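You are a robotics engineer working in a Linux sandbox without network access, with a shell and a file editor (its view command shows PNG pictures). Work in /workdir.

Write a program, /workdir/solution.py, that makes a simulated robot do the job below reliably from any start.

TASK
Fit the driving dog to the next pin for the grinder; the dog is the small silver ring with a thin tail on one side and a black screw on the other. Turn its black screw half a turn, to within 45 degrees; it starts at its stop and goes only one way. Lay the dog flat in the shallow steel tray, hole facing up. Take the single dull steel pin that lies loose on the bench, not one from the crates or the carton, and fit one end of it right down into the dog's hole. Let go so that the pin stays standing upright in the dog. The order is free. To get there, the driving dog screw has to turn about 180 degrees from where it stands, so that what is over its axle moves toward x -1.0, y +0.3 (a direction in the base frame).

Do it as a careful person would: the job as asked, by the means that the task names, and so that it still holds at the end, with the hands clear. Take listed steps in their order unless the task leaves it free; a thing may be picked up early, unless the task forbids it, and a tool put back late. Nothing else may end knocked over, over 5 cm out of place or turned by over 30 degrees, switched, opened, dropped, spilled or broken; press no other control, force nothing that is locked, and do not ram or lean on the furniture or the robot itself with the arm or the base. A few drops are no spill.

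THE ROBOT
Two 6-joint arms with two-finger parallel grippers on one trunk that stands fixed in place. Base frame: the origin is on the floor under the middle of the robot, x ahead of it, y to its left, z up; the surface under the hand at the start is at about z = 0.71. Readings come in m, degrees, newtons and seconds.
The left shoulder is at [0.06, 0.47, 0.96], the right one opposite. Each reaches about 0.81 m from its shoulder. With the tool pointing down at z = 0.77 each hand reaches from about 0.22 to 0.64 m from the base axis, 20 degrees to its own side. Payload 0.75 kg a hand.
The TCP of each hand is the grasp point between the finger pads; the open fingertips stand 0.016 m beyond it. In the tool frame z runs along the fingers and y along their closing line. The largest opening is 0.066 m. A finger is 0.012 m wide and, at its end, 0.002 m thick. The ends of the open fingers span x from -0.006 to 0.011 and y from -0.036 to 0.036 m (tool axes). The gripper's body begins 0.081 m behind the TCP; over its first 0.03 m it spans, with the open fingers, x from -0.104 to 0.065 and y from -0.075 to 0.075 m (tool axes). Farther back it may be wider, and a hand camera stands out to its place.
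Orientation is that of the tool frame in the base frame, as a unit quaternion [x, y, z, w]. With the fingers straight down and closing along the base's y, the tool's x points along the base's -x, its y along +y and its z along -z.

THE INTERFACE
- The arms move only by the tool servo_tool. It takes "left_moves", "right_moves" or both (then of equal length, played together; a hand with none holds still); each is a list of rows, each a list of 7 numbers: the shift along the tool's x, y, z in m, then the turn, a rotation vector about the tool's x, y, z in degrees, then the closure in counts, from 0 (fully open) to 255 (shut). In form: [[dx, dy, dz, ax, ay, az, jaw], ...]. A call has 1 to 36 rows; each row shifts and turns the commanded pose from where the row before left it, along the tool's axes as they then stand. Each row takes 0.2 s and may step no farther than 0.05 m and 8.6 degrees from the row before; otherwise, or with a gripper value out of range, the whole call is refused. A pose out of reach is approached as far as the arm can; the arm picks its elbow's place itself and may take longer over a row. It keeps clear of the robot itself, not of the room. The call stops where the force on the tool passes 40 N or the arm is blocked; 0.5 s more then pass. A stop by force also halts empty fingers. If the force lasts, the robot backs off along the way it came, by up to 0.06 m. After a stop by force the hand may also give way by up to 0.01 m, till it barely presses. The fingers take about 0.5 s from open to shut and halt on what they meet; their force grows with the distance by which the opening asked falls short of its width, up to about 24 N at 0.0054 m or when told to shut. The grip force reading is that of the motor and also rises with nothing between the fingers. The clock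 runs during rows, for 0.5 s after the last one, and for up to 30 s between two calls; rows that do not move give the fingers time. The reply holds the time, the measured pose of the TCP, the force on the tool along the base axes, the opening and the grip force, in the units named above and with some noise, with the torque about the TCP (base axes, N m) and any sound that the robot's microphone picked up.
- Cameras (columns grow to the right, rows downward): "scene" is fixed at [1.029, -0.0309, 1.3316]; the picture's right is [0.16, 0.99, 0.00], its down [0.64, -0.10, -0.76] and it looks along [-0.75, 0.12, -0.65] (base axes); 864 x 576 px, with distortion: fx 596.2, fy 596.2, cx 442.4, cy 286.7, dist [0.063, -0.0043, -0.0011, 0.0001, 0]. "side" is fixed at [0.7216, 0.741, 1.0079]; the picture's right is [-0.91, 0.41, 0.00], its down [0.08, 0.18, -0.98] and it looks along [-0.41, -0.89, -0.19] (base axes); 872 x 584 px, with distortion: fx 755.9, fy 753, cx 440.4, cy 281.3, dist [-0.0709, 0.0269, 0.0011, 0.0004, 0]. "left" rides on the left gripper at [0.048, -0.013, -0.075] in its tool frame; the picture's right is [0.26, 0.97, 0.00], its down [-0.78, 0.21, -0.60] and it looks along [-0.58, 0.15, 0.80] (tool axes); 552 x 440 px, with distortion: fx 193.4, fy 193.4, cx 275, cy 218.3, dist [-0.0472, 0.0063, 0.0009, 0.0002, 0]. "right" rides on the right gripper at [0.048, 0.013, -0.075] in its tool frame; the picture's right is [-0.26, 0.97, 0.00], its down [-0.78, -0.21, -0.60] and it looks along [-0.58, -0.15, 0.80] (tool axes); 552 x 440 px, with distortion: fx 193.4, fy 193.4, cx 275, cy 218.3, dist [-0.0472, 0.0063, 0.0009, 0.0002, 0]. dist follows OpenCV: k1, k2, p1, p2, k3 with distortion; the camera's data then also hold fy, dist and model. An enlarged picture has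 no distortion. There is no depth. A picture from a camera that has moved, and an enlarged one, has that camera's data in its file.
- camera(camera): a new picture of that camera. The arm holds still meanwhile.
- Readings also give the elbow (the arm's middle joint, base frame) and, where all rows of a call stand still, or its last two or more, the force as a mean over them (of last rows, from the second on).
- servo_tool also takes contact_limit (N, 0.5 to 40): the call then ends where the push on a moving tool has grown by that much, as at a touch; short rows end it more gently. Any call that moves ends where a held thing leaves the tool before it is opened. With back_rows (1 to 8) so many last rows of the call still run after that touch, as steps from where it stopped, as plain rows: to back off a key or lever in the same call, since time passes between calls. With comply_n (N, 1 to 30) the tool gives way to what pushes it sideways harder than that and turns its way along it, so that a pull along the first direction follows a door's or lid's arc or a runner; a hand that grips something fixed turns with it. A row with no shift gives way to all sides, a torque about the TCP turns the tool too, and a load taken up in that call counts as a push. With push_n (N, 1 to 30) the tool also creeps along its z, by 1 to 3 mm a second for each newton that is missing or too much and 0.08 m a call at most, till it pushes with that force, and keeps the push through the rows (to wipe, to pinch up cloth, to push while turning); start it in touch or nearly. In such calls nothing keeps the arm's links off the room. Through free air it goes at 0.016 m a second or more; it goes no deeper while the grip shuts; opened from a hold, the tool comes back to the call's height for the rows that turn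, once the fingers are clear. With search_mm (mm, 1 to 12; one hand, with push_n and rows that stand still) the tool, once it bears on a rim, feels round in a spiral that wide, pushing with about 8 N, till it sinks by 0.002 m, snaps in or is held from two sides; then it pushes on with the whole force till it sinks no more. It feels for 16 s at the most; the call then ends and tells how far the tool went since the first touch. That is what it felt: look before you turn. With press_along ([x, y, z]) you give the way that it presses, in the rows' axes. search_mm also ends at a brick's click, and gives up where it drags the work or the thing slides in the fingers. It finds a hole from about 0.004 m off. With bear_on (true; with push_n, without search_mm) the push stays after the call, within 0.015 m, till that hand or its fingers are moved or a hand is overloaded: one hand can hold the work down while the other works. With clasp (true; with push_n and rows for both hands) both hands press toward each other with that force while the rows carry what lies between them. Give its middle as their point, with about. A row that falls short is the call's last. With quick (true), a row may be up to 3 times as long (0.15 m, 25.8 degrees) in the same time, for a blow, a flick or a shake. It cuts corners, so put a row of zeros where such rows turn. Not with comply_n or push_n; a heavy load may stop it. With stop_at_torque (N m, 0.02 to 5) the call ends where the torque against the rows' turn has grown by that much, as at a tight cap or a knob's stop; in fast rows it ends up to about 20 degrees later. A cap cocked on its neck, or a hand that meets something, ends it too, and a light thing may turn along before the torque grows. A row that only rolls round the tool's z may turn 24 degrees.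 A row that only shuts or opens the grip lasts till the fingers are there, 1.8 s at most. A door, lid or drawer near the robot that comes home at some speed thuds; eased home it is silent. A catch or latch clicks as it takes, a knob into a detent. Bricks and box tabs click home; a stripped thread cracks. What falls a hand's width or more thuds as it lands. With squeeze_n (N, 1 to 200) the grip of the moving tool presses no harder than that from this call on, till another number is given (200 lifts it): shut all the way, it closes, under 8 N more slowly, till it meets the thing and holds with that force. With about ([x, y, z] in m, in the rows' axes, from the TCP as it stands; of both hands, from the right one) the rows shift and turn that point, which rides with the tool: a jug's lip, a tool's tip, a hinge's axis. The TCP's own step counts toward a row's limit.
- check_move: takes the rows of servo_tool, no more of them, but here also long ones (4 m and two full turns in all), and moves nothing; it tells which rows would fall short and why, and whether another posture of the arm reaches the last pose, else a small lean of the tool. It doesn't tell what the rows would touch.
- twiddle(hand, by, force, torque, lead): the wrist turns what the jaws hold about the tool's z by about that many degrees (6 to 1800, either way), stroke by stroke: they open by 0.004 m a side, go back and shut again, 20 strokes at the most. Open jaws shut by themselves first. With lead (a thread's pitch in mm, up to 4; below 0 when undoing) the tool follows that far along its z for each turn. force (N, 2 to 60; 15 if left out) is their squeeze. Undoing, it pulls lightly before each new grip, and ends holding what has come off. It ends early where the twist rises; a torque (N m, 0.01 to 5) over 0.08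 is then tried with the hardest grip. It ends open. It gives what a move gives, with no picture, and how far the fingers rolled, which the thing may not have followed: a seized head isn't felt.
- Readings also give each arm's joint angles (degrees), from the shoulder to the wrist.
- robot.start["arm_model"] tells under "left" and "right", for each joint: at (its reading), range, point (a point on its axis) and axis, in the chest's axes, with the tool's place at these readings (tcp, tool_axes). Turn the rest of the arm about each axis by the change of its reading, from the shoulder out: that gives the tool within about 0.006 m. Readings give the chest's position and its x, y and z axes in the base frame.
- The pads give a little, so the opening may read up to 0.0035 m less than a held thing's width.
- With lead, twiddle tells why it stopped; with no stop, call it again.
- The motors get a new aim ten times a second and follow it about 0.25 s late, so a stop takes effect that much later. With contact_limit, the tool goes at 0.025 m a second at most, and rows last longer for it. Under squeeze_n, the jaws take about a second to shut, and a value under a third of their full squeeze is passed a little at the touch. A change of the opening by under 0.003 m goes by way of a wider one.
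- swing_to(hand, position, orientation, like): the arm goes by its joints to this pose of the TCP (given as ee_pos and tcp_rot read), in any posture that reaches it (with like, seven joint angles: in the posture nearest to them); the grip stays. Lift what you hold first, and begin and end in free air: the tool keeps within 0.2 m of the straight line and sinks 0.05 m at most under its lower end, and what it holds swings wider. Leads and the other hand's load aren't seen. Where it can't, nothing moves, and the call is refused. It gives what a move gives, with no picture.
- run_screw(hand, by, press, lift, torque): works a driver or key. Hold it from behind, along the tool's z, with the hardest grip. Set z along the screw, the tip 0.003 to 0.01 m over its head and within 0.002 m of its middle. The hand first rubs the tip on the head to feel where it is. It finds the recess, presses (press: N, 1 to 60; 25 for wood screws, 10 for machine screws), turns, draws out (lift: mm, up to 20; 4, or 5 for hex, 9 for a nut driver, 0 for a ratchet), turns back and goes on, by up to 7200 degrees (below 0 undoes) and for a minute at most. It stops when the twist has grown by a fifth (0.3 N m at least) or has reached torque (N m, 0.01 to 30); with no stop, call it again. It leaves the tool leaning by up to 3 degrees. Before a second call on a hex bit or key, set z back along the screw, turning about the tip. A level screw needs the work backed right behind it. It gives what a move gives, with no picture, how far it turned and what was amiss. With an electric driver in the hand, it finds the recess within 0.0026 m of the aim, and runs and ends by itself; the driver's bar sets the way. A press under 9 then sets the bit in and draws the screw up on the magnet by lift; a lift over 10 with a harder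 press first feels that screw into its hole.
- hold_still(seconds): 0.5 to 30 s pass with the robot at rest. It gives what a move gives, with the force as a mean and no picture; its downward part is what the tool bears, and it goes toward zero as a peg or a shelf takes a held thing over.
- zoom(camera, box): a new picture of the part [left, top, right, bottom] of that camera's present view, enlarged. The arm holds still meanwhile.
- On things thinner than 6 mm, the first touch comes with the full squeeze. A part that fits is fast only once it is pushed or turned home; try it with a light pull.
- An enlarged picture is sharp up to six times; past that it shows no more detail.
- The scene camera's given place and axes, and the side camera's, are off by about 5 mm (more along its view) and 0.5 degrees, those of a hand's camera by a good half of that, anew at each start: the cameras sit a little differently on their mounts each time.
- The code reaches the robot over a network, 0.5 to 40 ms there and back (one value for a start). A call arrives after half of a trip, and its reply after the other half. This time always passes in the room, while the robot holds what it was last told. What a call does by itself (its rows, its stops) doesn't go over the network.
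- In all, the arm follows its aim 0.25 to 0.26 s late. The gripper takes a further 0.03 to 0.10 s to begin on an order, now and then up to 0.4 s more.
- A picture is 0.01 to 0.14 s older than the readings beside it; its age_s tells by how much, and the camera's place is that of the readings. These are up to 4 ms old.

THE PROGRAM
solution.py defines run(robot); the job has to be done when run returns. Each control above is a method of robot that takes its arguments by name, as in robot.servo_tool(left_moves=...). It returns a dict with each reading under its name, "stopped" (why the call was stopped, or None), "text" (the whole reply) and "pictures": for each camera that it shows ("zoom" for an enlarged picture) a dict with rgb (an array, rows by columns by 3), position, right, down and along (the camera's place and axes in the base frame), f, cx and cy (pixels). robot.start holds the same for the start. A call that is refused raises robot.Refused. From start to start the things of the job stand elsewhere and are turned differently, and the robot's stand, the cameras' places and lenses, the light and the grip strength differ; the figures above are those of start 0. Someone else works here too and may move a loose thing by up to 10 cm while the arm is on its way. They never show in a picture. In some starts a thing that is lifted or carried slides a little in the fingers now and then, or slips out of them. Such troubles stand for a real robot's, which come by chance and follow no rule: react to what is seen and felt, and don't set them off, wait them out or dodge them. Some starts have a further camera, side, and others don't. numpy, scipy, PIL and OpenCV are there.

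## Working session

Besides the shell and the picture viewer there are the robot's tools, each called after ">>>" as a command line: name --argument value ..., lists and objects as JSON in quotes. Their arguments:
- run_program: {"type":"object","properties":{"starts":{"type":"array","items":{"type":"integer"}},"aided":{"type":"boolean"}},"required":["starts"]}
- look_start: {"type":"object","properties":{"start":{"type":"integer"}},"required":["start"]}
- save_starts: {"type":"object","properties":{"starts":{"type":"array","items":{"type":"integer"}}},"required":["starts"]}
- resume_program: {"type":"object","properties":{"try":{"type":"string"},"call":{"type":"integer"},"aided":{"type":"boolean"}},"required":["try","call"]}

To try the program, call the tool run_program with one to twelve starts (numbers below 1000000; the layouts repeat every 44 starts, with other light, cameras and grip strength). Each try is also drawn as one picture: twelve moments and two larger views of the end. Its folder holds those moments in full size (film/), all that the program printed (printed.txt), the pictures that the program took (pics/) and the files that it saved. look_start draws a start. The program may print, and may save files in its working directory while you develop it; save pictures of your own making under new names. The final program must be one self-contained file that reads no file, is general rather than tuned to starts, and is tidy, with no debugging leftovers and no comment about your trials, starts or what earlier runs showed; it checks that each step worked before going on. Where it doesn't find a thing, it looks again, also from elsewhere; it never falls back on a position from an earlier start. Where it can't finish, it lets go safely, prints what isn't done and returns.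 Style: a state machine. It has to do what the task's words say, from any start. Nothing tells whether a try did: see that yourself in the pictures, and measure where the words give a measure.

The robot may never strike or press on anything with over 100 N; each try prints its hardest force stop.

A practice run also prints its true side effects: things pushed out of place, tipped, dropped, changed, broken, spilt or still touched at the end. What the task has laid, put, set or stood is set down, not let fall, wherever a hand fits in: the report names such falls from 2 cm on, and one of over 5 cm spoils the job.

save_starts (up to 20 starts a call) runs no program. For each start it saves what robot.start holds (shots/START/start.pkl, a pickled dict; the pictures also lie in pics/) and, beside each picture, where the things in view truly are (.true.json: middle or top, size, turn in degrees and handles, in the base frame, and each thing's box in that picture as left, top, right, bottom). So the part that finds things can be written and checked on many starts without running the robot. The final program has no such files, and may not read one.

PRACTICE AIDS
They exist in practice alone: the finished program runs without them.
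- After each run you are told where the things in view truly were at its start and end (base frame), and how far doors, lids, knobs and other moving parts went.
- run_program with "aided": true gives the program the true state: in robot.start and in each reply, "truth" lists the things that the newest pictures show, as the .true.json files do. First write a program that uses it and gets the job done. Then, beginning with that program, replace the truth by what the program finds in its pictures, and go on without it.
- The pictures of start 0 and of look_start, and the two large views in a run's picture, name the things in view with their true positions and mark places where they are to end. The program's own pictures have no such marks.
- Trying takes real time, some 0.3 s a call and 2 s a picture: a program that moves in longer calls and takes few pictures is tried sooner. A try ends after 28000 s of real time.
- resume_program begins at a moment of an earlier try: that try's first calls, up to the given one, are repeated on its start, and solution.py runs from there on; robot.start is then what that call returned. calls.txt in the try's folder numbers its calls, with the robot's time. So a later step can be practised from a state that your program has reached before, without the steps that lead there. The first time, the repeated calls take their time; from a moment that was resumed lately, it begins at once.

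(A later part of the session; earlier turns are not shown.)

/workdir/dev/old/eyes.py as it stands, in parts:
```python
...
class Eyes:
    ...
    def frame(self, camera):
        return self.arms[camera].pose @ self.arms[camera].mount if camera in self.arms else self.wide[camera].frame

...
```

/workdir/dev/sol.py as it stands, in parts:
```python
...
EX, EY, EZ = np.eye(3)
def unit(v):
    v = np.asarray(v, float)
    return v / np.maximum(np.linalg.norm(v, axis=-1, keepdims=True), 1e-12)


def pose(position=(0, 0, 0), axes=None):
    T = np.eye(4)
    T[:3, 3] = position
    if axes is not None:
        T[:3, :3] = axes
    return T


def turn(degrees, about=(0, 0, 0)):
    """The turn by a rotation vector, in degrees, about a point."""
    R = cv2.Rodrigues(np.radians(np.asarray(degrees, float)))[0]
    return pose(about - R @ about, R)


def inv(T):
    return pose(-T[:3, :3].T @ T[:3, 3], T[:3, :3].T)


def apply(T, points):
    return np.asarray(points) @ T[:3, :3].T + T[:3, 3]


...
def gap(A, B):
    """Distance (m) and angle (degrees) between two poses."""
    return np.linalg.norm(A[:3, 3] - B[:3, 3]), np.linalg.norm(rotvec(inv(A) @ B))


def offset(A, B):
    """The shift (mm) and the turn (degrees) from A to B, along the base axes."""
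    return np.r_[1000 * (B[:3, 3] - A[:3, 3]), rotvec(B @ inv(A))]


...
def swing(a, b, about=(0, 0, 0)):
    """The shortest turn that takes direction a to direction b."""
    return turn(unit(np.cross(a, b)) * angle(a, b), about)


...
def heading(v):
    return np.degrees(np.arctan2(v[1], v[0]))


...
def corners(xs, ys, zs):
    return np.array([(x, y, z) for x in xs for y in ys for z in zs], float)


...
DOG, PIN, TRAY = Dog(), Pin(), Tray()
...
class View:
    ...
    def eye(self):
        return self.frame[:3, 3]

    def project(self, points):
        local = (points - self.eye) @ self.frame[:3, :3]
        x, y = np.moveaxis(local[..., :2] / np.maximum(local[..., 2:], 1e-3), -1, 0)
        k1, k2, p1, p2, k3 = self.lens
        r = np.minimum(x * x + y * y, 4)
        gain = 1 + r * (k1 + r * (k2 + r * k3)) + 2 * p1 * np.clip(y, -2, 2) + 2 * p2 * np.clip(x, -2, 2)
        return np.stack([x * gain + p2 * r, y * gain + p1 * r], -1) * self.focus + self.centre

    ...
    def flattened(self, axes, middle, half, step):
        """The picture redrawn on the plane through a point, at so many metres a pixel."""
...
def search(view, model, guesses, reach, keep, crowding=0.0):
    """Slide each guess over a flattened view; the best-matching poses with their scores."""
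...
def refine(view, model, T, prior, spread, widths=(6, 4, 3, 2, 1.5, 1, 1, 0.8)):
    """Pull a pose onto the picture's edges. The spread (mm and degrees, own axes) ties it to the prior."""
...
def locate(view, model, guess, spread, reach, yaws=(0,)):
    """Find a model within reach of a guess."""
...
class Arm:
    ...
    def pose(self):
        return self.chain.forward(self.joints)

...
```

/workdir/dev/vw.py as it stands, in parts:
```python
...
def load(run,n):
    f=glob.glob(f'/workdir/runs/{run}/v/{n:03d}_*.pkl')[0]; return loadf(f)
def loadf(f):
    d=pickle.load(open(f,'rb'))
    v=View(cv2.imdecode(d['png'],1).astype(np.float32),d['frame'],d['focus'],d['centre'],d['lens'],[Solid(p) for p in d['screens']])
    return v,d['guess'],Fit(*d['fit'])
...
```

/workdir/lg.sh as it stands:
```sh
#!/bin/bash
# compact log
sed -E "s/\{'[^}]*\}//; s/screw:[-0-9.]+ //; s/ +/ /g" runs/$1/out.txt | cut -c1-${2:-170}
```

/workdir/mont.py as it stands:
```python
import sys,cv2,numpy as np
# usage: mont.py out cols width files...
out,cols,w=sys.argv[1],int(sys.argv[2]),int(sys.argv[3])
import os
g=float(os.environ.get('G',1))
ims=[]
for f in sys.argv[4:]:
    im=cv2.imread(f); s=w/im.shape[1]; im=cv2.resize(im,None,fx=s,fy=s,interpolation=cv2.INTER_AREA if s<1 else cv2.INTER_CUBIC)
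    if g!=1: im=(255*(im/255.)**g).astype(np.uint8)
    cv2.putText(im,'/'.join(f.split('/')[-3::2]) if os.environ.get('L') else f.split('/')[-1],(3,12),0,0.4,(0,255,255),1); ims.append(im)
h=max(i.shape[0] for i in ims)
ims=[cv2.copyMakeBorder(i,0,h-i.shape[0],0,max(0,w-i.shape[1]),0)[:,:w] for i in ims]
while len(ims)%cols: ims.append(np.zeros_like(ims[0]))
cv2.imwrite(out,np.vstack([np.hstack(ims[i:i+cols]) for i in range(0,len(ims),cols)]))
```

```bash
cd /workdir; ls runs | tail -12; ls runs/025_start40 | head -20; head -12 runs/025_start40/calls.txt | cut -c1-200; cat dev/exp3.py; cat dev/exp2.py | sed -n 1,85p; du -sh runs; df -h /workdir | tail -1
```

```text
022_start7
023_start7
024_start1
024_start28
025_start0
025_start14
025_start23
025_start3
025_start4
025_start40
025_start7
025_start9
calls.txt
film
film.png
out.txt
pics
printed.txt
sights.pkl
solution.py
v
1 0.1 s zoom
2 0.5 s zoom
3 0.8 s camera
4 3.8 s zoom
5 6.3 s zoom
6 10.1 s zoom
7 10.6 s zoom
8 11.0 s zoom
9 13.0 s swing_to
10 18.6 s servo_tool
11 19.3 s swing_to
12 24.0 s servo_tool
def run(robot):
    rng=np.random.default_rng(1);LOG=[]
    arms=[Arm(robot,s) for s in ('left','right')]
    def sw(A,q):
        Tq=A.as_read(q);A.read(robot.swing_to(hand=A.side,position=Tq[:3,3].tolist(),orientation=Rotation.from_matrix(Tq[:3,:3]).as_quat().tolist()));A.aim=q
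    for A in arms: sw(A,A.joints.copy()); A.play([np.array([10,5,85,0,85,0.])])
    for A in arms:
        n=0
        while n<14:
            q=rng.uniform([5,0,45,-100,25,-100],[30,55,125,100,100,100]);T=A.as_read(q)
            if T[2,3]<0.95 or T[2,3]>1.1 or T[0,3]>0.62 or A.chain.frames(q)[1][4,2]<1.03: continue
            n+=1
            for s in (1,-1):
                A.play([q-3.5*s]);A.play([q-s*x for x in (3.5,2.8,2.2,1.7,1.3,.9,.6,.3,0,0)]);LOG.append((A.side,q,s,A.joints-q))
        A.play([np.array([10,5,85,0,85,0.])])
    _pickle.dump(LOG,open('log.pkl','wb'))
def lowest(G, pts): return apply(G, pts)[:,2].min()
def run(robot):
    arms={s:Arm(robot,s) for s in ('left','right')}; E=Eyes(robot,arms); C=E.calibration
    A,B=arms['right'],arms['left']
    for a in (A,B): E.fit_mount(a)
    def tt(tag,a=A): trace(tag,'t',a.reply['time'],'open',a.opening,a.reply[a.side+'_grasp_force'],'F',a.reply[a.side+'_wrist_force'],truth_text(a.reply['truth']))
    def go(a,T):
        c=[q for q in a.chain.inverse(T) if a.chain.room(q)>1]; trace('go',a.chain.inverse(T)); a.land([min(c,key=lambda q:abs(q-a.joints).sum())],0.7)
    def look(a,m,G,rest=True,sp=(8,8,8,3,3,3)):
        if m is PIN: sp=sp[:3]+(.01,)+sp[4:]
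        v=E.zoom(a.side,apply(G,m.bounds),0.012); f=locate(v,m,G,sp,0.02); show(a.side+' '+m.name,v,m,G,f)
        rel=inv(a.pose)@f.pose
        if rest: C.sight(a.side,m,f,0); trace('bias',a.chain.bias)
        return a.pose@rel
    T=truth_poses(robot.start['truth'])
    for m in (DOG,TRAY,PIN):
        v=E.zoom('scene',apply(T[m.name],m.bounds),0.03); f=locate(v,m,T[m.name],(15,15,15,.7 if m is not PIN else .01,.7,3),0.03); show('scene '+m.name,v,m,T[m.name],f); C.sight('scene',m,f,0)
    D=C.resting['dog']
    go(B,pose(D[:3,3]+(-0.05,0.16,0.12))@turn(-60*EZ)@turn(160*EY)); look(B,DOG,D)
    P=C.resting['pin']@turn(180*EZ)
    # pin frame: +x is the end that goes in
    g=pose((0.008,0,0))@turn(180*EZ)@turn((180+30)*EY)@pose((-0.0025,0,-0.009)); g=raised(g,-0.006+0.001-lowest(g,Fingers.TIP))
    go(A,raised(P@g,0.07)); P=look(A,PIN,P@turn(180*EZ))@turn(180*EZ)
    A.set_opening(0.035)
    A.settle(raised(P@g,0.025)); look(A,PIN,P@turn(180*EZ)); P=C.resting['pin']@turn(180*EZ)
    A.settle(P@g); trace('miss',offset(A.pose,P@g)); tt('at')
    A.set_opening(0); tt('shut'); A.load=PIN; A.grasp=inv(A.pose)@P; look(A,PIN,P,False)
    E.zoom('scene',apply(P,PIN.bounds),0.0)
    A.line(raised(A.pose,0.13)); tt('lift');  look(A,PIN,A.held,False)
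    D=C.resting['dog']
    def upright(top,az,h): return pose(top+(0,0,0.075+h))@turn(az*EZ)@turn(90*EY)
    az=55+180
    go(A,upright(D[:3,3]+(0,0,0.007),az,0.04)@inv(A.grasp)); tt('over')
    A.settle(upright(D[:3,3]+(0,0,0.007),az,0.012)@inv(A.grasp)); tt('over')
    def measure(D):
        I=np.zeros((3,3));b=np.zeros(3); N=np.eye(3)*1e-3; Pn=A.held; N-=1e-3*np.outer(Pn[:3,0],Pn[:3,0])
        for cam in ('right','left'):
            v=E.zoom(cam,np.vstack([apply(D,DOG.bounds),apply(Pn,[(0.03,0,0),(0.075,0,0)])]),0.012)
            fp=locate(v,PIN,Pn,(5,5,5,.01,2,2),0.015); show(cam+' pin',v,PIN,Pn,fp)
            v.screens.append(PIN.solids[0].grown(0.0005).moved(fp.pose))
            fd=locate(v,DOG,D,(5,5,5,1,1,5),0.015); show(cam+' dog',v,DOG,D,fd)
            d=apply(fd.pose,(0,0,0.007))-apply(fp.pose,(0.075,0,0)); r=fd.pose[:3,3]-v.eye; L=np.linalg.norm(r); r/=L
            W=(np.eye(3)-np.outer(r,r))/(0.0001+L/v.focus[0])**2+np.outer(r,r)/(0.03*L)**2
            trace('    d',1000*d,'ray',r,L); I+=W;b+=W@d
            n=unit(np.cross(fp.pose[:3,0],fp.pose[:3,3]-v.eye)); N+=np.outer(n,n)
        d=np.linalg.solve(I,b); ax=np.linalg.eigh(N)[1][:,0]; ax*=-np.sign(ax[2]); trace('  fused',1000*d,'lean',np.degrees(ax[:2]),'believed',np.degrees(Pn[:2,0]))
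        tip=apply(Pn,(0.075,0,0)); A.grasp=inv(A.pose)@swing(Pn[:3,0],ax,tip)@Pn
        D=D.copy();D[:3,3]=tip+d-(0,0,0.007);return D
    def rep(tag): trace(tag,'tip',1000*(apply(A.held,(0.075,0,0))-D[:3,3]-(0,0,0.007)));tt('   ')
    def rep(tag): trace(tag,'tip',1000*(apply(A.held,(0.075,0,0))-D[:3,3]-(0,0,0.007)),A.opening,A.reply['right_grasp_force'],A.reply['right_wrist_force'],truth_text(A.reply['truth'])[10:])
    LOG=[]
    def tipof(): return apply(A.held,(0.075,0,0))
    def push(u,rows=1):
        q=A.joints.copy(); t=A.reply['time']; A.play([A.slack(A.joints)+u]*rows); LOG.append((q,u+A.trim,A.joints.copy(),A.reply['time']-t))
    def align(top):
        out=[]
        for k in range(25):
            tip=tipof(); J=A.chain.jacobian(A.joints,tip)[:3]
            e=1000*(top-tip); Pj=np.eye(3)[:2]-np.outer(J[:2,1]/J[2,1],EZ); e2=Pj@e
            out.append(np.linalg.norm(e2))
            if np.linalg.norm(e2)<0.2: break
            S=A.LEAD*(1,0,1,0,0.7,0)
            u=np.linalg.pinv(Pj@J*S/A.CREEP)@e2; dur=np.clip(abs(u).max(),0.7,2.5); u=u/dur; u/=max(1,abs(u).max())
            A.trim+=0.06*u*S
            push(u*S,int((dur-0.5)/0.2+0.5))
        trace('  al',np.array(out).round(1),A.trim)
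    def seat(top):
        out=[]
        for k in range(20):
            h=tipof()[2]-top[2]
            if h<-0.0135: break
            w=0.001*np.array([np.cos(2.4*k),np.sin(2.4*k),0])
            A.line(upright(top+w,az,h-0.003)@inv(A.grasp),learn=False)
            trace('     seat',1000*(tipof()-top),truth_text(A.reply['truth'])[-55:])
    for off in ((0,0),(0,0),(-0.0004,0.0004),(0.0004,0.0004),(0.0004,-0.0004),(-0.0004,-0.0004)):
        D=measure(D); top=D[:3,3]+(*off,0.007); trace('D',1000*D[:3,3],off)
        A.settle(upright(top+(0.0007,0.0007,0),az,0.004)@inv(A.grasp),0.0015)
        align(top)
        h=tipof()[2]-top[2]
        push(np.array([0,1.1+(1000*h+2)/10,0,0,0,0]),4); rep('plunge %.1f'%(1000*h))
        if tipof()[2]-top[2]<-0.0008: seat(top)
        E.zoom('left',apply(D,DOG.bounds),0.005)
        A.line(raised(A.pose,0.02));rep('up')
        A.settle(upright(top,az,0.014)@inv(A.grasp),0.002)
    _pickle.dump(LOG,open('log.pkl','wb'))
1019M	runs
/dev/vda        252G  2.7G   79G   4% /
```

```bash
cd /workdir; ./lg.sh 025_start9 150 | grep -vE "seat|crept|candidate|stick|ring|dipped|gauge|== ENTER|travel" | sed -E 's/ pin:.*//' | sed -n 1,125p
```

```text
== PREPARE t=0 {} [0.0659, 0.0659] dog:[0.443, 0.021, 0.717],y-157.0,t0,0.71
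 [1] fingers q=0.84 seen=1.00 off [ 1.9 -1. 0. 0.1 -0. -0.2]
 [2] fingers q=0.73 seen=1.00 off [-0.4 -2.1 -0.9 0. -0. -0.1]
== SURVEY t=0 {} [0.0659, 0.0659] dog:[0.443, 0.021, 0.717],y-157.0,t0,0.71
 [3] scene tray q=0.71 seen=1.00 off [-0.4 0.6 1.2 -0.4 -0.1 -0.4]
 sight scene tray [ 0. 0. -1.22 0.35 0.07 -0. ] 0.3
 [4] scene dog q=0.70 seen=1.00 off [-3.6 1.7 -5.3 0.2 -0.1 3.4]
 sight scene dog [ 0. 0. 5.37 -0.19 0.06 -0. ] 0.4
 [5] scene pin q=0.62 seen=1.00 off [-1.7 -0.3 -4.2 0.3 0.1 -0.1]
 sight scene pin [ 0. 0. 4.19 -0.34 -0.09 -0. ] 0.3
 [6] left tray q=0.84 seen=1.00 off [ 4.6 -2.8 -4.1 -2.3 -0. 1.4]
 sight left tray [-4.61 2.79 4.08 2.35 0.04 -1.4 ] 2.1
 [7] right tray q=0.00 seen=0.00 off [0. 0. 0. 0. 0. 0.]
== CHOOSE t=0 [0.0659, 0.0659] dog:[0.443, 0.021, 0.717],y-157.0,t0,0.71
== REACH t=0 [0.0659, 0.0659] dog:[0.443, 0.021, 0.717],y-157.0,t0,0.71
 pick left dog True 6.7 [ 36.34 56.21 54.7 33.7 70.76 -100.32] [ 0.43 0.25 -0.87] [-2.02 -1.17 12.48]
 [8] left dog q=0.21 seen=1.00 off [ 15.2 -30.4 2.9 -0.4 0.1 -26. ]
SETBACK the dog doesn't show where it was
== RECOVER t=26 [0.0659, 0.0659] dog:[0.493, -0.027, 0.717],y150.0,t0,0.71
== SURVEY t=26 [0.0659, 0.0659] dog:[0.493, -0.027, 0.717],y150.0,t0,0.71
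 [9] scene dog q=0.73 seen=1.00 off [-1.3 -0.1 -2.5 0.2 -0. -2. ]
 sight scene dog [ 0. 0. 2.15 -0.15 0.05 0. ] 0.1
 [10] right tray q=0.63 seen=0.53 off [ -4.5 45. -87.2 -3.7 0.6 1.3]
 sight right tray [ 4.49 -45.02 87.15 3.66 -0.57 -1.32] 56.8
 sight right tray [ 0. 0. 87.15 3.66 -0.53 -0.06] 14.0
== CHOOSE t=26 [0.0659, 0.0659] dog:[0.493, -0.027, 0.717],y150.0,t0,0.71
== REACH t=26 [0.0659, 0.0659] dog:[0.493, -0.027, 0.717],y150.0,t0,0.71
 pick left dog False 17.9 [ 45.83 43.7 79.83 16.22 26.82 -24.18] [-0.43 0.25 -0.87] [ 2.02 -1.17 12.48]
 [11] left dog q=0.70 seen=1.00 off [-1.4 -2.8 2.5 -0.3 0.5 -0.2]
 sight left dog [ 1.39 2.82 -2.49 0.28 -0.53 0.15] 1.6
== GRIP t=37 [0.0659, 0.0659] dog:[0.493, -0.027, 0.717],y150.0,t0,0.71
 [12] left dog q=0.72 seen=1.00 off [-0.2 0.1 -0.1 -0.2 0.4 -0.2]
 sight left dog [ 0.22 -0.07 0.11 0.25 -0.36 0.15] 0.4
 at [ 0.47 -0.87 -0.23 -0.15 -0.02 -0.07]
 [13] left dog q=0.79 seen=0.92 off [ 0. 0.2 0. -0.2 0.3 -0.1]
== CHOOSE t=51 [0.0329, 0.0659] dog:[0.492, -0.025, 0.751],y150.0,t0,0.744
== SET_ASIDE t=51 [0.0329, 0.0659] dog:[0.492, -0.025, 0.751],y150.0,t0,0.744
 [14] left dog q=0.78 seen=0.93 off [-0. -0. 0. 0. -0.1 -0. ]
 [15] left dog q=0.67 seen=0.93 off [-0.1 -0. 0.1 0.1 -0.1 -0. ]
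 put [-0.62 1.01 0.14 0.02 0.13 -0.07]
 [16] left dog q=0.71 seen=1.00 off [ 0.5 0. -0.1 -0.1 -0.4 -0.1]
 sight left dog [-0.47 -0.04 0.07 0.06 0.44 0.07] 0.3
== CHOOSE t=76 [0.0659, 0.0659] dog:[0.531, 0.117, 0.717],y-120.0,t0,0.71
== REACH t=76 [0.0659, 0.0659] dog:[0.531, 0.117, 0.717],y-120.0,t0,0.71
 pick left dog True 5.7 [ 21.02 45.99 81.22 -125.75 -49.73 77.74] [ 0.56 0.32 -0.77] [-3.35 -1.93 12.07]
 [17] left dog q=0.50 seen=1.00 off [ -0.4 -1.4 -0.9 -0.6 -0.9 -178.1]
 sight left dog [ 0.35 1.36 0.94 0.64 0.87 178.1 ] 42289.9
 sight left dog [ 0. 0. 0.94 0.57 -0.4 0. ] 0.7
== GRIP t=86 [0.0659, 0.0659] dog:[0.531, 0.117, 0.717],y-120.0,t0,0.71
== REACH t=86 [0.0659, 0.0659] dog:[0.531, 0.117, 0.717],y-120.0,t0,0.71
 pick left dog True 6.5 [ 51.78 55.05 56.54 -30.31 67.86 97.41] [ 0.43 -0.25 -0.87] [-2.02 1.17 12.48]
 [18] left dog q=0.70 seen=1.00 off [ -0.8 0.8 0.2 -0.6 0.2 177.6]
 sight left dog [ 0.82 -0.75 -0.2 0.57 -0.23 -177.62] 41528.9
 sight left dog [ 0. 0. -0.2 0.16 0.37 0. ] 0.2
== GRIP t=96 [0.0659, 0.0659] dog:[0.531, 0.117, 0.717],y-120.0,t0,0.71
== REACH t=96 [0.0659, 0.0659] dog:[0.531, 0.117, 0.717],y-120.0,t0,0.71
 pick left dog True 5.8 [ 21. 46.04 81.15 -125.91 -50.03 77.83] [ 0.56 0.32 -0.77] [-3.35 -1.93 12.07]
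 [19] left dog q=0.71 seen=1.00 off [ 1.1 -2. -0.6 -0.2 0. 0.3]
 sight left dog [-1.15 2.05 0.61 0.24 -0.04 -0.33] 1.4
== GRIP t=107 [0.0659, 0.0659] dog:[0.531, 0.117, 0.717],y-120.0,t0,0.71
 [20] left dog q=0.68 seen=1.00 off [ 0.2 -1.1 -0.8 -0.4 -0. -0. ]
 sight left dog [-0.16 1.11 0.78 0.36 0.01 0.03] 1.1
 at [ 0.31 -0.18 0.82 0.02 -0.31 0.13]
 [21] left dog q=0.68 seen=0.86 off [ 0.3 -0.8 -0.7 -0.4 0.1 0.1]
== CHOOSE t=119 [0.0329, 0.0659] dog:[0.531, 0.118, 0.754],y-119.0,t1,0.747
== OFFER_SCREW t=119 [0.0329, 0.0659] dog:[0.531, 0.118, 0.754],y-119.0,t1,0.747
 [22] left dog q=0.68 seen=0.86 off [-0. 0. 0. 0. 0. -0.]
 meeting [479.86 0.28 759.89] [-0.31 -0.85 0.42]
== TURN_SCREW t=124 [0.0329, 0.0659] dog:[0.487, 0.014, 0.754],y-110.0,t25,0.734
 [23] right dog q=0.55 seen=0.97 off [ 32.3 -10.3 9. 0.7 -0.6 -3.2]
 [24] right dog q=0.63 seen=0.99 off [-2.7 0.2 0.8 0.4 -0.1 -0.2]
 [25] right dog q=0.60 seen=0.99 off [ 0.3 -0.3 -0.2 -0.1 0.1 0. ]
 [26] right dog q=0.58 seen=0.99 off [-1. 0.4 0.1 -0. 0.1 0. ]
 turned 44.6 0.0112 0.033 dog:[0.488, 0.013, 0.757],y-110.0,t24,0.737
 turned 89.6 0.0112 0.033 dog:[0.488, 0.013, 0.756],y-110.0,t24,0.736
 turned 134.7 0.0112 0.033 dog:[0.488, 0.012, 0.757],y-110.0,t24,0.737
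 turned 179.7 0.0112 0.0329 dog:[0.488, 0.012, 0.757],y-110.0,t25,0.737
== CHOOSE t=179 [0.0329, 0.0659] dog:[0.488, 0.013, 0.757],y-110.0,t24,0.737
== LAY_DOG t=179 [0.0329, 0.0659] dog:[0.488, 0.013, 0.757],y-110.0,t24,0.737
 [27] left dog q=0.68 seen=0.86 off [-0.1 0.2 -0.1 0.5 -0.1 -0.7]
 berth [-35. 0. -15.] -135.0
 [28] left tray q=0.66 seen=0.68 off [-10.1 -78.8 -26.6 1.8 0.9 1.1]
 sight left tray [10.13 78.83 26.62 -1.82 -0.94 -1.07] 448.5
 sight left tray [ 0. 0. 26.62 -1.81 -0.95 -0.01] 370.0
 [29] scene tray q=0.76 seen=0.93 off [-21.4 -65.2 0.4 0.4 -0.1 0.6]
 sight scene tray [21.43 65.23 -0.43 -0.39 0.06 -0.62] 51.0
 sight scene tray [ 0. 0. -0.43 -0.39 0.06 -0. ] 0.3
 [30] left dog q=0.63 seen=0.86 off [ 0.2 -0.1 -0. -0.3 -0.1 -0.1]
 [31] left dog q=0.73 seen=0.86 off [ 0. -0. 0. -0.1 -0.1 -0.1]
 put [-1.62 0.09 -0.4 -0.18 0.37 -0.07]
 [32] left dog q=0.71 seen=1.00 off [-0.4 0.3 0.2 -0.1 0. 0.3]
 sight left dog [ 0.44 -0.28 -0.18 0.08 -0.02 -0.32] 0.1
== CHOOSE t=207 [0.0659, 0.0659] dog:[0.618, 0.203, 0.721],y-90.0,t0,0.714
== REACH t=207 [0.0659, 0.0659] dog:[0.618, 0.203, 0.721],y-90.0,t0,0.714
 pick right pin False 21.9 [23.83 53.11 64.77 32.25 50.57 70.9 ] [ 0.5 -0.24 -0.83] [ 1.33 1.8 11.17]
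 [33] right pin q=0.69 seen=1.00 off [ 6.4 3.9 19.6 -1.8 -0.5 -2.6]
 sight right pin [ -6.44 -3.9 -19.56 1.77 0.48 2.58] 13.3
== GRIP t=222 [0.0659, 0.0659] dog:[0.618, 0.203, 0.721],y-90.0,t0,0.714
 [34] right pin q=0.73 seen=1.00 off [ 3.7 -3.2 -4.3 0.6 0.2 0.1]
 sight right pin [-3.68 3.19 4.26 -0.58 -0.15 -0.15] 10.2
 at [-0.7 -0.78 -1.66 -0.21 -0.03 -0.07]
 [35] right pin q=0.83 seen=0.78 off [ 4.4 -2.5 -2. 1.3 0.3 -0.2]
== CHOOSE t=237 [0.0659, 0.0112] dog:[0.618, 0.203, 0.721],y-90.0,t0,0.714
== SET_ASIDE t=237 [0.0659, 0.0112] dog:[0.618, 0.203, 0.721],y-90.0,t0,0.714
 [36] right pin q=0.82 seen=0.78 off [-0.1 -0.2 0.1 0.4 -0.1 0. ]
 [37] right pin q=0.81 seen=0.78 off [ 0.1 -0. 0. 0.1 -0. 0. ]
 put [-0.18 -0.89 0.46 -0.13 0.11 0.02]
 [38] right pin q=0.82 seen=1.00 off [-1.9 -0.3 -2.2 0.3 -0. -0.2]
 sight right pin [ 1.86 0.35 2.25 -0.26 0.05 0.15] 0.9
== CHOOSE t=256 [0.0659, 0.0659] dog:[0.618, 0.203, 0.721],y-90.0,t0,0.714
== REACH t=256 [0.0659, 0.0659] dog:[0.618, 0.203, 0.721],y-90.0,t0,0.714
 pick left pin True 4.2 [35.47 45.33 76.85 38.26 49.18 94.48] [-0.5 0. -0.87] [-1.33 0. 9.71]
 [39] left pin q=0.90 seen=1.00 off [-3.2 5.2 -0.3 0. -0. -0.3]
 sight left pin [ 3.23 -5.21 0.31 -0.04 0.01 0.28] 9.0
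== GRIP t=271 [0.0659, 0.0659] dog:[0.618, 0.203, 0.721],y-90.0,t0,0.714
 [40] left pin q=0.89 seen=1.00 off [-0.5 0.8 0.1 0.1 -0. -0.1]
 sight left pin [ 0.5 -0.83 -0.1 -0.14 0.03 0.11] 0.8
 at [ 1.01 -0.55 -0.32 0.08 -0.01 0.03]
 [41] left pin q=0.88 seen=0.84 off [-1.1 0.1 0.3 0.3 -0. -0.2]
== CHOOSE t=285 [0.0111, 0.0659] dog:[0.618, 0.203, 0.721],y-90.0,t0,0.714
== AIM_PIN t=285 [0.0111, 0.0659] dog:[0.618, 0.203, 0.721],y-90.0,t0,0.714
 [42] right tray q=0.82 seen=0.96 off [ 0.5 0.1 -8.8 0.1 1.1 0.4]
 sight right tray [-0.48 -0.05 8.81 -0.09 -1.09 -0.39] 7.4
 [43] right dog q=0.70 seen=1.00 off [ 1.5 1.2 -1.4 0.9 -0.3 0.2]
 sight right dog [-1.53 -1.2 1.42 -0.86 0.25 -0.21] 2.0
```

```bash
cd /workdir; python3 mont.py pics/a.png 3 520 runs/025_start9/v/010_*.jpg runs/025_start9/v/017_*.jpg runs/025_start9/v/019_*.jpg; cat dev/vw.py; cat dev/dbg.py
```

```text
from sol import *
import pickle,glob,sys
def load(run,n):
    f=glob.glob(f'/workdir/runs/{run}/v/{n:03d}_*.pkl')[0]; return loadf(f)
def loadf(f):
    d=pickle.load(open(f,'rb'))
    v=View(cv2.imdecode(d['png'],1).astype(np.float32),d['frame'],d['focus'],d['centre'],d['lens'],[Solid(p) for p in d['screens']])
    return v,d['guess'],Fit(*d['fit'])
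def crop(v,T,pts,size=500,mar=8):
    P=v.project(apply(T,pts));c=(P.min(0)+P.max(0))/2;h=(P.max(0)-P.min(0)).max()/2+mar
    s=size/2/h;M=np.float32([[s,0,size/2-s*c[0]],[0,s,size/2-s*c[1]]])
    return (255*(np.clip(cv2.warpAffine(v.image,M,(size,size),flags=cv2.INTER_CUBIC),0,255)[...,::-1]/255)**.7).astype(np.uint8)
from vision import *
import pickle,json,glob,time
np.set_printoptions(precision=2,suppress=True,linewidth=200)
def start(s): return pickle.load(open(f'/workdir/shots/{s}/start.pkl','rb'))
def truth_poses(things):
    T={}
    for t in things:
        if 'centre' not in t: continue
        if t['name']=='driving dog': T['dog']=flat(*t['centre'],t['yaw'])@pose((0.0165,0,0))
        if t['name']=='unground steel pin': T['pin']=flat(*t['centre'],t['yaw'])
        if t['name']=='steel tray': T['tray']=flat(*t['centre'][:2],0.735,t['yaw'])
    return T
def truth(s): return truth_poses([t for f in glob.glob(f'/workdir/shots/{s}/pics/*.true.json') for t in json.load(open(f))['things']])
def draw(view,items,scale=1,g=0.7,text=''):
    im=(255*(np.clip(view.image[...,::-1],0,255)/255.)**g).astype(np.uint8)
    im=cv2.resize(im,None,fx=scale,fy=scale,interpolation=cv2.INTER_CUBIC)
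    for k,(m,T) in enumerate(items):
        for p in view.outline(m,T)[1]:
            cv2.circle(im,tuple(np.round(((p+.5)*scale-.5)*16).astype(int)),14,[(0,0,255),(0,255,0),(255,100,0),(0,255,255)][k%4],-1,cv2.LINE_AA,4)
    cv2.putText(im,text,(3,14),0,0.5,(0,255,255),1)
    return im
def sheet(ims,cols,name='a',w=None):
    if w: ims=[cv2.resize(i,None,fx=w/i.shape[1],fy=w/i.shape[1],interpolation=cv2.INTER_AREA) for i in ims]
    h=max(i.shape[0] for i in ims);w=max(i.shape[1] for i in ims)
    ims=[cv2.copyMakeBorder(i,0,h-i.shape[0],0,w-i.shape[1],0) for i in ims]
    while len(ims)%cols: ims.append(np.zeros_like(ims[0]))
    cv2.imwrite(f'/workdir/pics/{name}.png',np.vstack([np.hstack(ims[i:i+cols]) for i in range(0,len(ims),cols)]))
def pic(path):
    p=json.load(open(path[:-4]+'.json'));p['rgb']=cv2.imread(path)[...,::-1];return View.of(p)
def crop(v,m,T,im,scale,mar=15):
    P=v.outline(m,T)[1];a=np.maximum(P.min(0)-mar,0)*scale;b=(P.max(0)+mar)*scale
    return im[int(a[1]):int(b[1]),int(a[0]):int(b[0])]
def shape_fit(make,p0,sig,items,spread,widths=(5,4,3,2,1.5,1,1,1)):
    """items: (view, pose, group, arg); one 6-dof correction a group"""
    p=np.array(p0,float);G=sorted({i[2] for i in items});D={g:np.zeros(6) for g in G};n=len(p)
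    mk=lambda d: pose(d[:3]/1000)@turn(d[3:])
    for w in widths:
        N=n+6*len(G);H=np.diag(np.r_[1/np.array(sig,float)**2,np.tile(1/np.array(spread,float)**2,len(G))]);b=-H@np.r_[p-p0,np.concatenate([D[g] for g in G])];Q=[]
        for v,T0,g,arg in items:
            T=T0@mk(D[g]);m=make(p,arg);eye=apply(inv(T),v.eye);E=m.edges(eye)[:,:3]
            pts,px,nr,_=v.outline(m,T);idx=[np.argmin(((E-x)**2).sum(1)) for x in pts]
            where,sure=v.crossings(px,nr,int(2.5*w+1),1.8 if w>2 else 1.0)
            pull=sure*np.exp(-.5*(where/w)**2);Q.append(pull.max(1).mean());pull=pull**2/((pull**2).sum(1,keepdims=True)+.08)
            J=np.zeros((len(pts),N))
            for k in range(n):
                q=p.copy();q[k]+=.02;J[:,k]=((v.project(apply(T,make(q,arg).edges(eye)[idx,:3]))-px)*nr).sum(1)/.02
            for k in range(6):
                J[:,n+6*G.index(g)+k]=((v.project(apply(T0@mk(D[g]+.05*np.eye(6)[k]),pts))-px)*nr).sum(1)/.05
            H+=(J.T*pull.sum(1))@J;b+=J.T@(pull*where).sum(1)
        s=np.linalg.solve(H,b);p+=s[:n]
        for i,g in enumerate(G): D[g]+=s[n+6*i:n+6*i+6]
    print('p',p,'\nsd',np.sqrt(np.diag(np.linalg.inv(H)))[:n]*.4,'Q',np.mean(Q))
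    return p,D
```

View /workdir/pics/a.png

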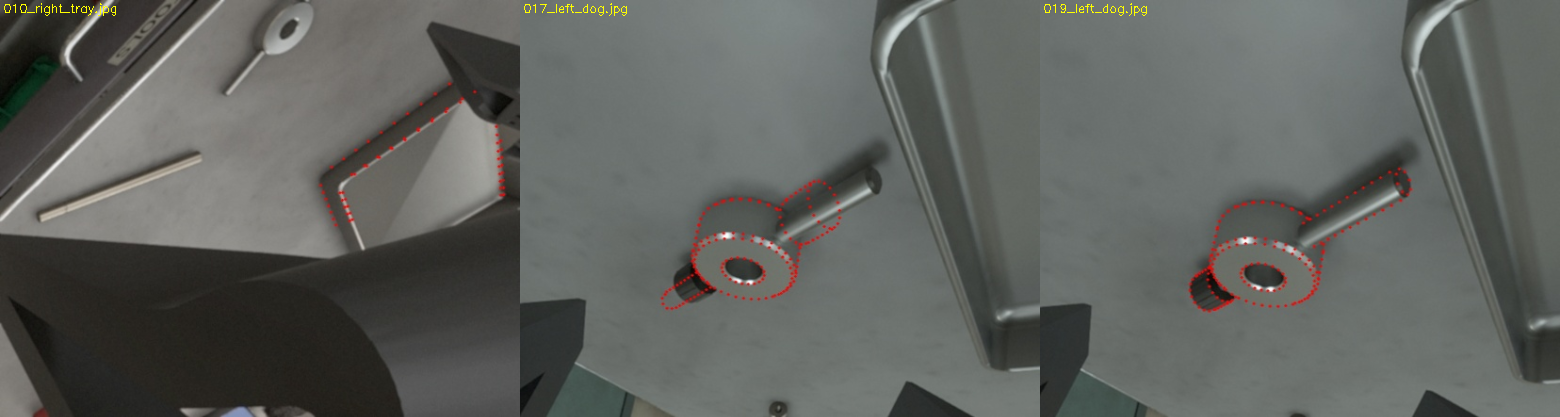

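```bash
cd /workdir/dev; cat > t10.py <<'E'
from vw import *
v,g,f=load('025_start9',17)
print(f.quality)
for sp in ([3.5]*3+[0.7,0.7,3],[5]*3+[1,1,3]):
  for w in ((6,4,3,2,1.5,1,1,.8),(3,2,1.5,1,1,.8),(2,1.5,1,1,.8)):
    for T in (g,f.pose@turn(178*EZ),f.pose@turn(180*EZ)):
        r=refine(v,DOG,T,g,sp,w); print(w[0],round(r.quality,2),offset(g,r.pose))
E
python3 t10.py
```

```text
0.4987350997515092
6 0.54 [-0.38 -1.32 -1.02 -0.1   0.25  0.36]
6 0.51 [-0.46 -1.18 -0.96 -0.02  0.44  0.86]
6 0.5 [-0.5  -1.12 -0.94 -0.02  0.57  1.16]
3 0.68 [-0.37 -1.28 -0.99 -0.11  0.28  0.29]
3 0.68 [-0.37 -1.28 -0.99 -0.11  0.28  0.29]
3 0.51 [-0.45 -1.17 -0.95 -0.02  0.42  0.8 ]
2 0.68 [-0.37 -1.28 -0.99 -0.11  0.28  0.29]
2 0.68 [-0.37 -1.28 -0.99 -0.11  0.28  0.29]
2 0.53 [-0.41 -1.29 -1.01 -0.07  0.3   0.53]
6 0.5 [-0.52 -1.26 -1.05 -0.01  0.72  1.16]
6 0.5 [-0.51 -1.25 -1.04 -0.01  0.71  1.14]
6 0.5 [-0.51 -1.26 -1.05 -0.01  0.71  1.14]
3 0.68 [-0.37 -1.33 -1.02 -0.13  0.32  0.26]
3 0.68 [-0.37 -1.33 -1.02 -0.13  0.32  0.26]
3 0.5 [-0.52 -1.29 -1.07 -0.03  0.74  1.22]
2 0.68 [-0.37 -1.33 -1.02 -0.13  0.32  0.26]
2 0.68 [-0.37 -1.33 -1.02 -0.13  0.32  0.26]
2 0.51 [-0.46 -1.26 -1.02 -0.03  0.54  0.84]
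```

```bash
cd /workdir/dev; cat > t11.py <<'E'
from vw import *
R=[]
for f in sorted(glob.glob('/workdir/runs/02[45]_*/v/*_dog.pkl')):
    v,g,fit=loadf(f)
    if fit.quality<0.4: continue
    def shade(x,r):
        P=apply(fit.pose,corners(x,(-r,0,r),(-r,0,r))); px=np.clip(v.project(P).round().astype(int),0,v.size-1)
        return np.median(v.image[px[:,1],px[:,0]].mean(-1))
    h,t=shade((.026,.0285,.031),.0035),shade((-.026,-.0285,-.031),.0035)
    R.append((h/t,h,t,fit.quality,f[14:]))
R.sort()
print(len(R),np.percentile([r[0] for r in R],[10,50,90]))
for r in R[-14:]: print('%.2f %.0f %.0f q%.2f %s'%r)
E
python3 t11.py
```

```text
176 [0.19 0.56 1.79]
1.94 95 49 q0.68 025_start3/v/010_left_dog.pkl
2.09 187 90 q0.78 025_start40/v/024_right_dog.pkl
2.19 66 30 q0.64 024_start1/v/018_right_dog.pkl
2.24 100 45 q0.79 025_start40/v/016_right_dog.pkl
2.38 81 34 q0.60 025_start3/v/020_left_dog.pkl
2.61 217 83 q0.72 025_start7/v/026_right_dog.pkl
2.88 252 88 q0.71 025_start7/v/021_right_dog.pkl
3.12 239 77 q0.77 025_start0/v/012_left_dog.pkl
3.18 253 80 q0.77 025_start0/v/017_left_dog.pkl
3.27 232 71 q0.74 025_start0/v/019_left_dog.pkl
3.56 253 71 q0.72 025_start0/v/020_left_dog.pkl
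3.72 235 63 q0.77 025_start7/v/015_right_dog.pkl
3.97 173 44 q0.77 025_start40/v/025_right_dog.pkl
4.45 123 28 q0.67 024_start28/v/018_right_dog.pkl
```

```bash
cd /workdir/dev; cat > t12.py <<'E'
from vw import *
import time
FINE=(2,1.5,1,0.8)
def locate2(view, model, guess, spread, reach, yaws=(0,)):
    middle = guess[:3, 3]
    ray = unit(middle - view.eye)
    axes = (swing(view.frame[:3, 2], ray) @ view.frame)[:3, :3]
    size = np.linalg.norm(model.bounds, axis=1).max()
    coarse = view.flattened(axes, middle, [1.5 * size + reach] * 2, max(size / 110, reach / 120))
    scatter = np.random.default_rng(0).uniform(-1.6, 1.6, (max(60 // len(yaws), 1), 6)) * spread
    scatter[0] = 0
    guesses = [pose(ray * (ray @ guess[:3, :3] @ d[:3]) / 1000) @ guess @ turn(yaw * EZ) @ turn(d[3:])
               for yaw in yaws for d in scatter]
    def settled(T):
        prior = guess @ turn(heading((inv(guess) @ T)[:3, 0]) * EZ) if len(yaws) > 1 else guess
        return [refine(view, model, T, prior, spread, widths) for widths in ((6, 4, 3, 2, 1.5, 1, 0.8),(2.5,2,1.5,1,0.8))]
    def merit(fit):
        return fit.quality * fit.seen ** 0.2
    best = max(settled(guess) + [f for _, T in search(coarse, model, guesses, reach, 4) for f in settled(T)], key=merit)
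    shaken = [best.pose @ turn(sign * min(spread[k], 2) * np.eye(3)[k - 3]) for k in (4, 5) for sign in (-1, 1)]
    shaken += [pose(sign * 0.025 * (middle - view.eye)) @ best.pose for sign in (-1, 1)]
    shaken += [pose(best.pose[:3,3],guess[:3,:3])]+[best.pose@turn(180*EZ)]*(len(yaws)>1)
    return max([best] + [f for T in shaken for f in settled(T)], key=merit)
R=[]
fs=sorted(glob.glob('/workdir/runs/02[45]_*/v/*_dog.pkl')+glob.glob('/workdir/runs/02[45]_*/v/*_ring.pkl')[::3])[int(sys.argv[1])::2]
for f in fs:
    v,g,fit=loadf(f)
    if fit.quality<0.35: continue
    g=pose(fit.pose[:3,3]+(0.001,-0.002,0.001),g[:3,:3]) if gap(g,fit.pose)[0]>0.008 else g
    y=range(0,360,12) if 'dog' in f else (0,)
    t0=time.time();a=locate(v,DOG,g,[5]*3+[1,1,3],0.022,y);t1=time.time();b=locate2(v,DOG,g,[5]*3+[1,1,3],0.022,y);t2=time.time()
    R.append((a.quality,b.quality,t1-t0,t2-t1))
    if abs(a.quality-b.quality)>0.03: print(f[14:],'%.2f %.2f'%(a.quality,b.quality),offset(a.pose,b.pose))
print(len(R),np.mean(R,0))
E
export OMP_NUM_THREADS=1; python3 t12.py 0 > /tmp/a & python3 t12.py 1 > /tmp/b; wait; cat /tmp/a /tmp/b
```

```text
025_start4/v/025_right_dog.pkl 0.61 0.64 [ 0.87  0.44 -0.3  -0.36 -0.59 -2.13]
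025_start7/v/018_right_dog.pkl 0.57 0.68 [ 0.03  0.64 -0.35  0.32  0.42 -1.24]
025_start7/v/030_right_dog.pkl 0.58 0.73 [-0.03  0.1  -0.07 -0.18  0.2  -1.69]
124 [0.71 0.71 0.43 0.58]
025_start14/v/048_scene_ring.pkl 0.41 0.49 [ 0.62 -0.3  -0.08 -0.5  -0.25 -0.94]
025_start7/v/031_right_dog.pkl 0.59 0.72 [-0.06  0.38 -0.17 -0.06  0.17 -1.86]
025_start9/v/017_left_dog.pkl 0.52 0.68 [ 0.72 -4.28 -2.51 -0.91  0.57 -2.18]
124 [0.7  0.7  0.44 0.58]
```

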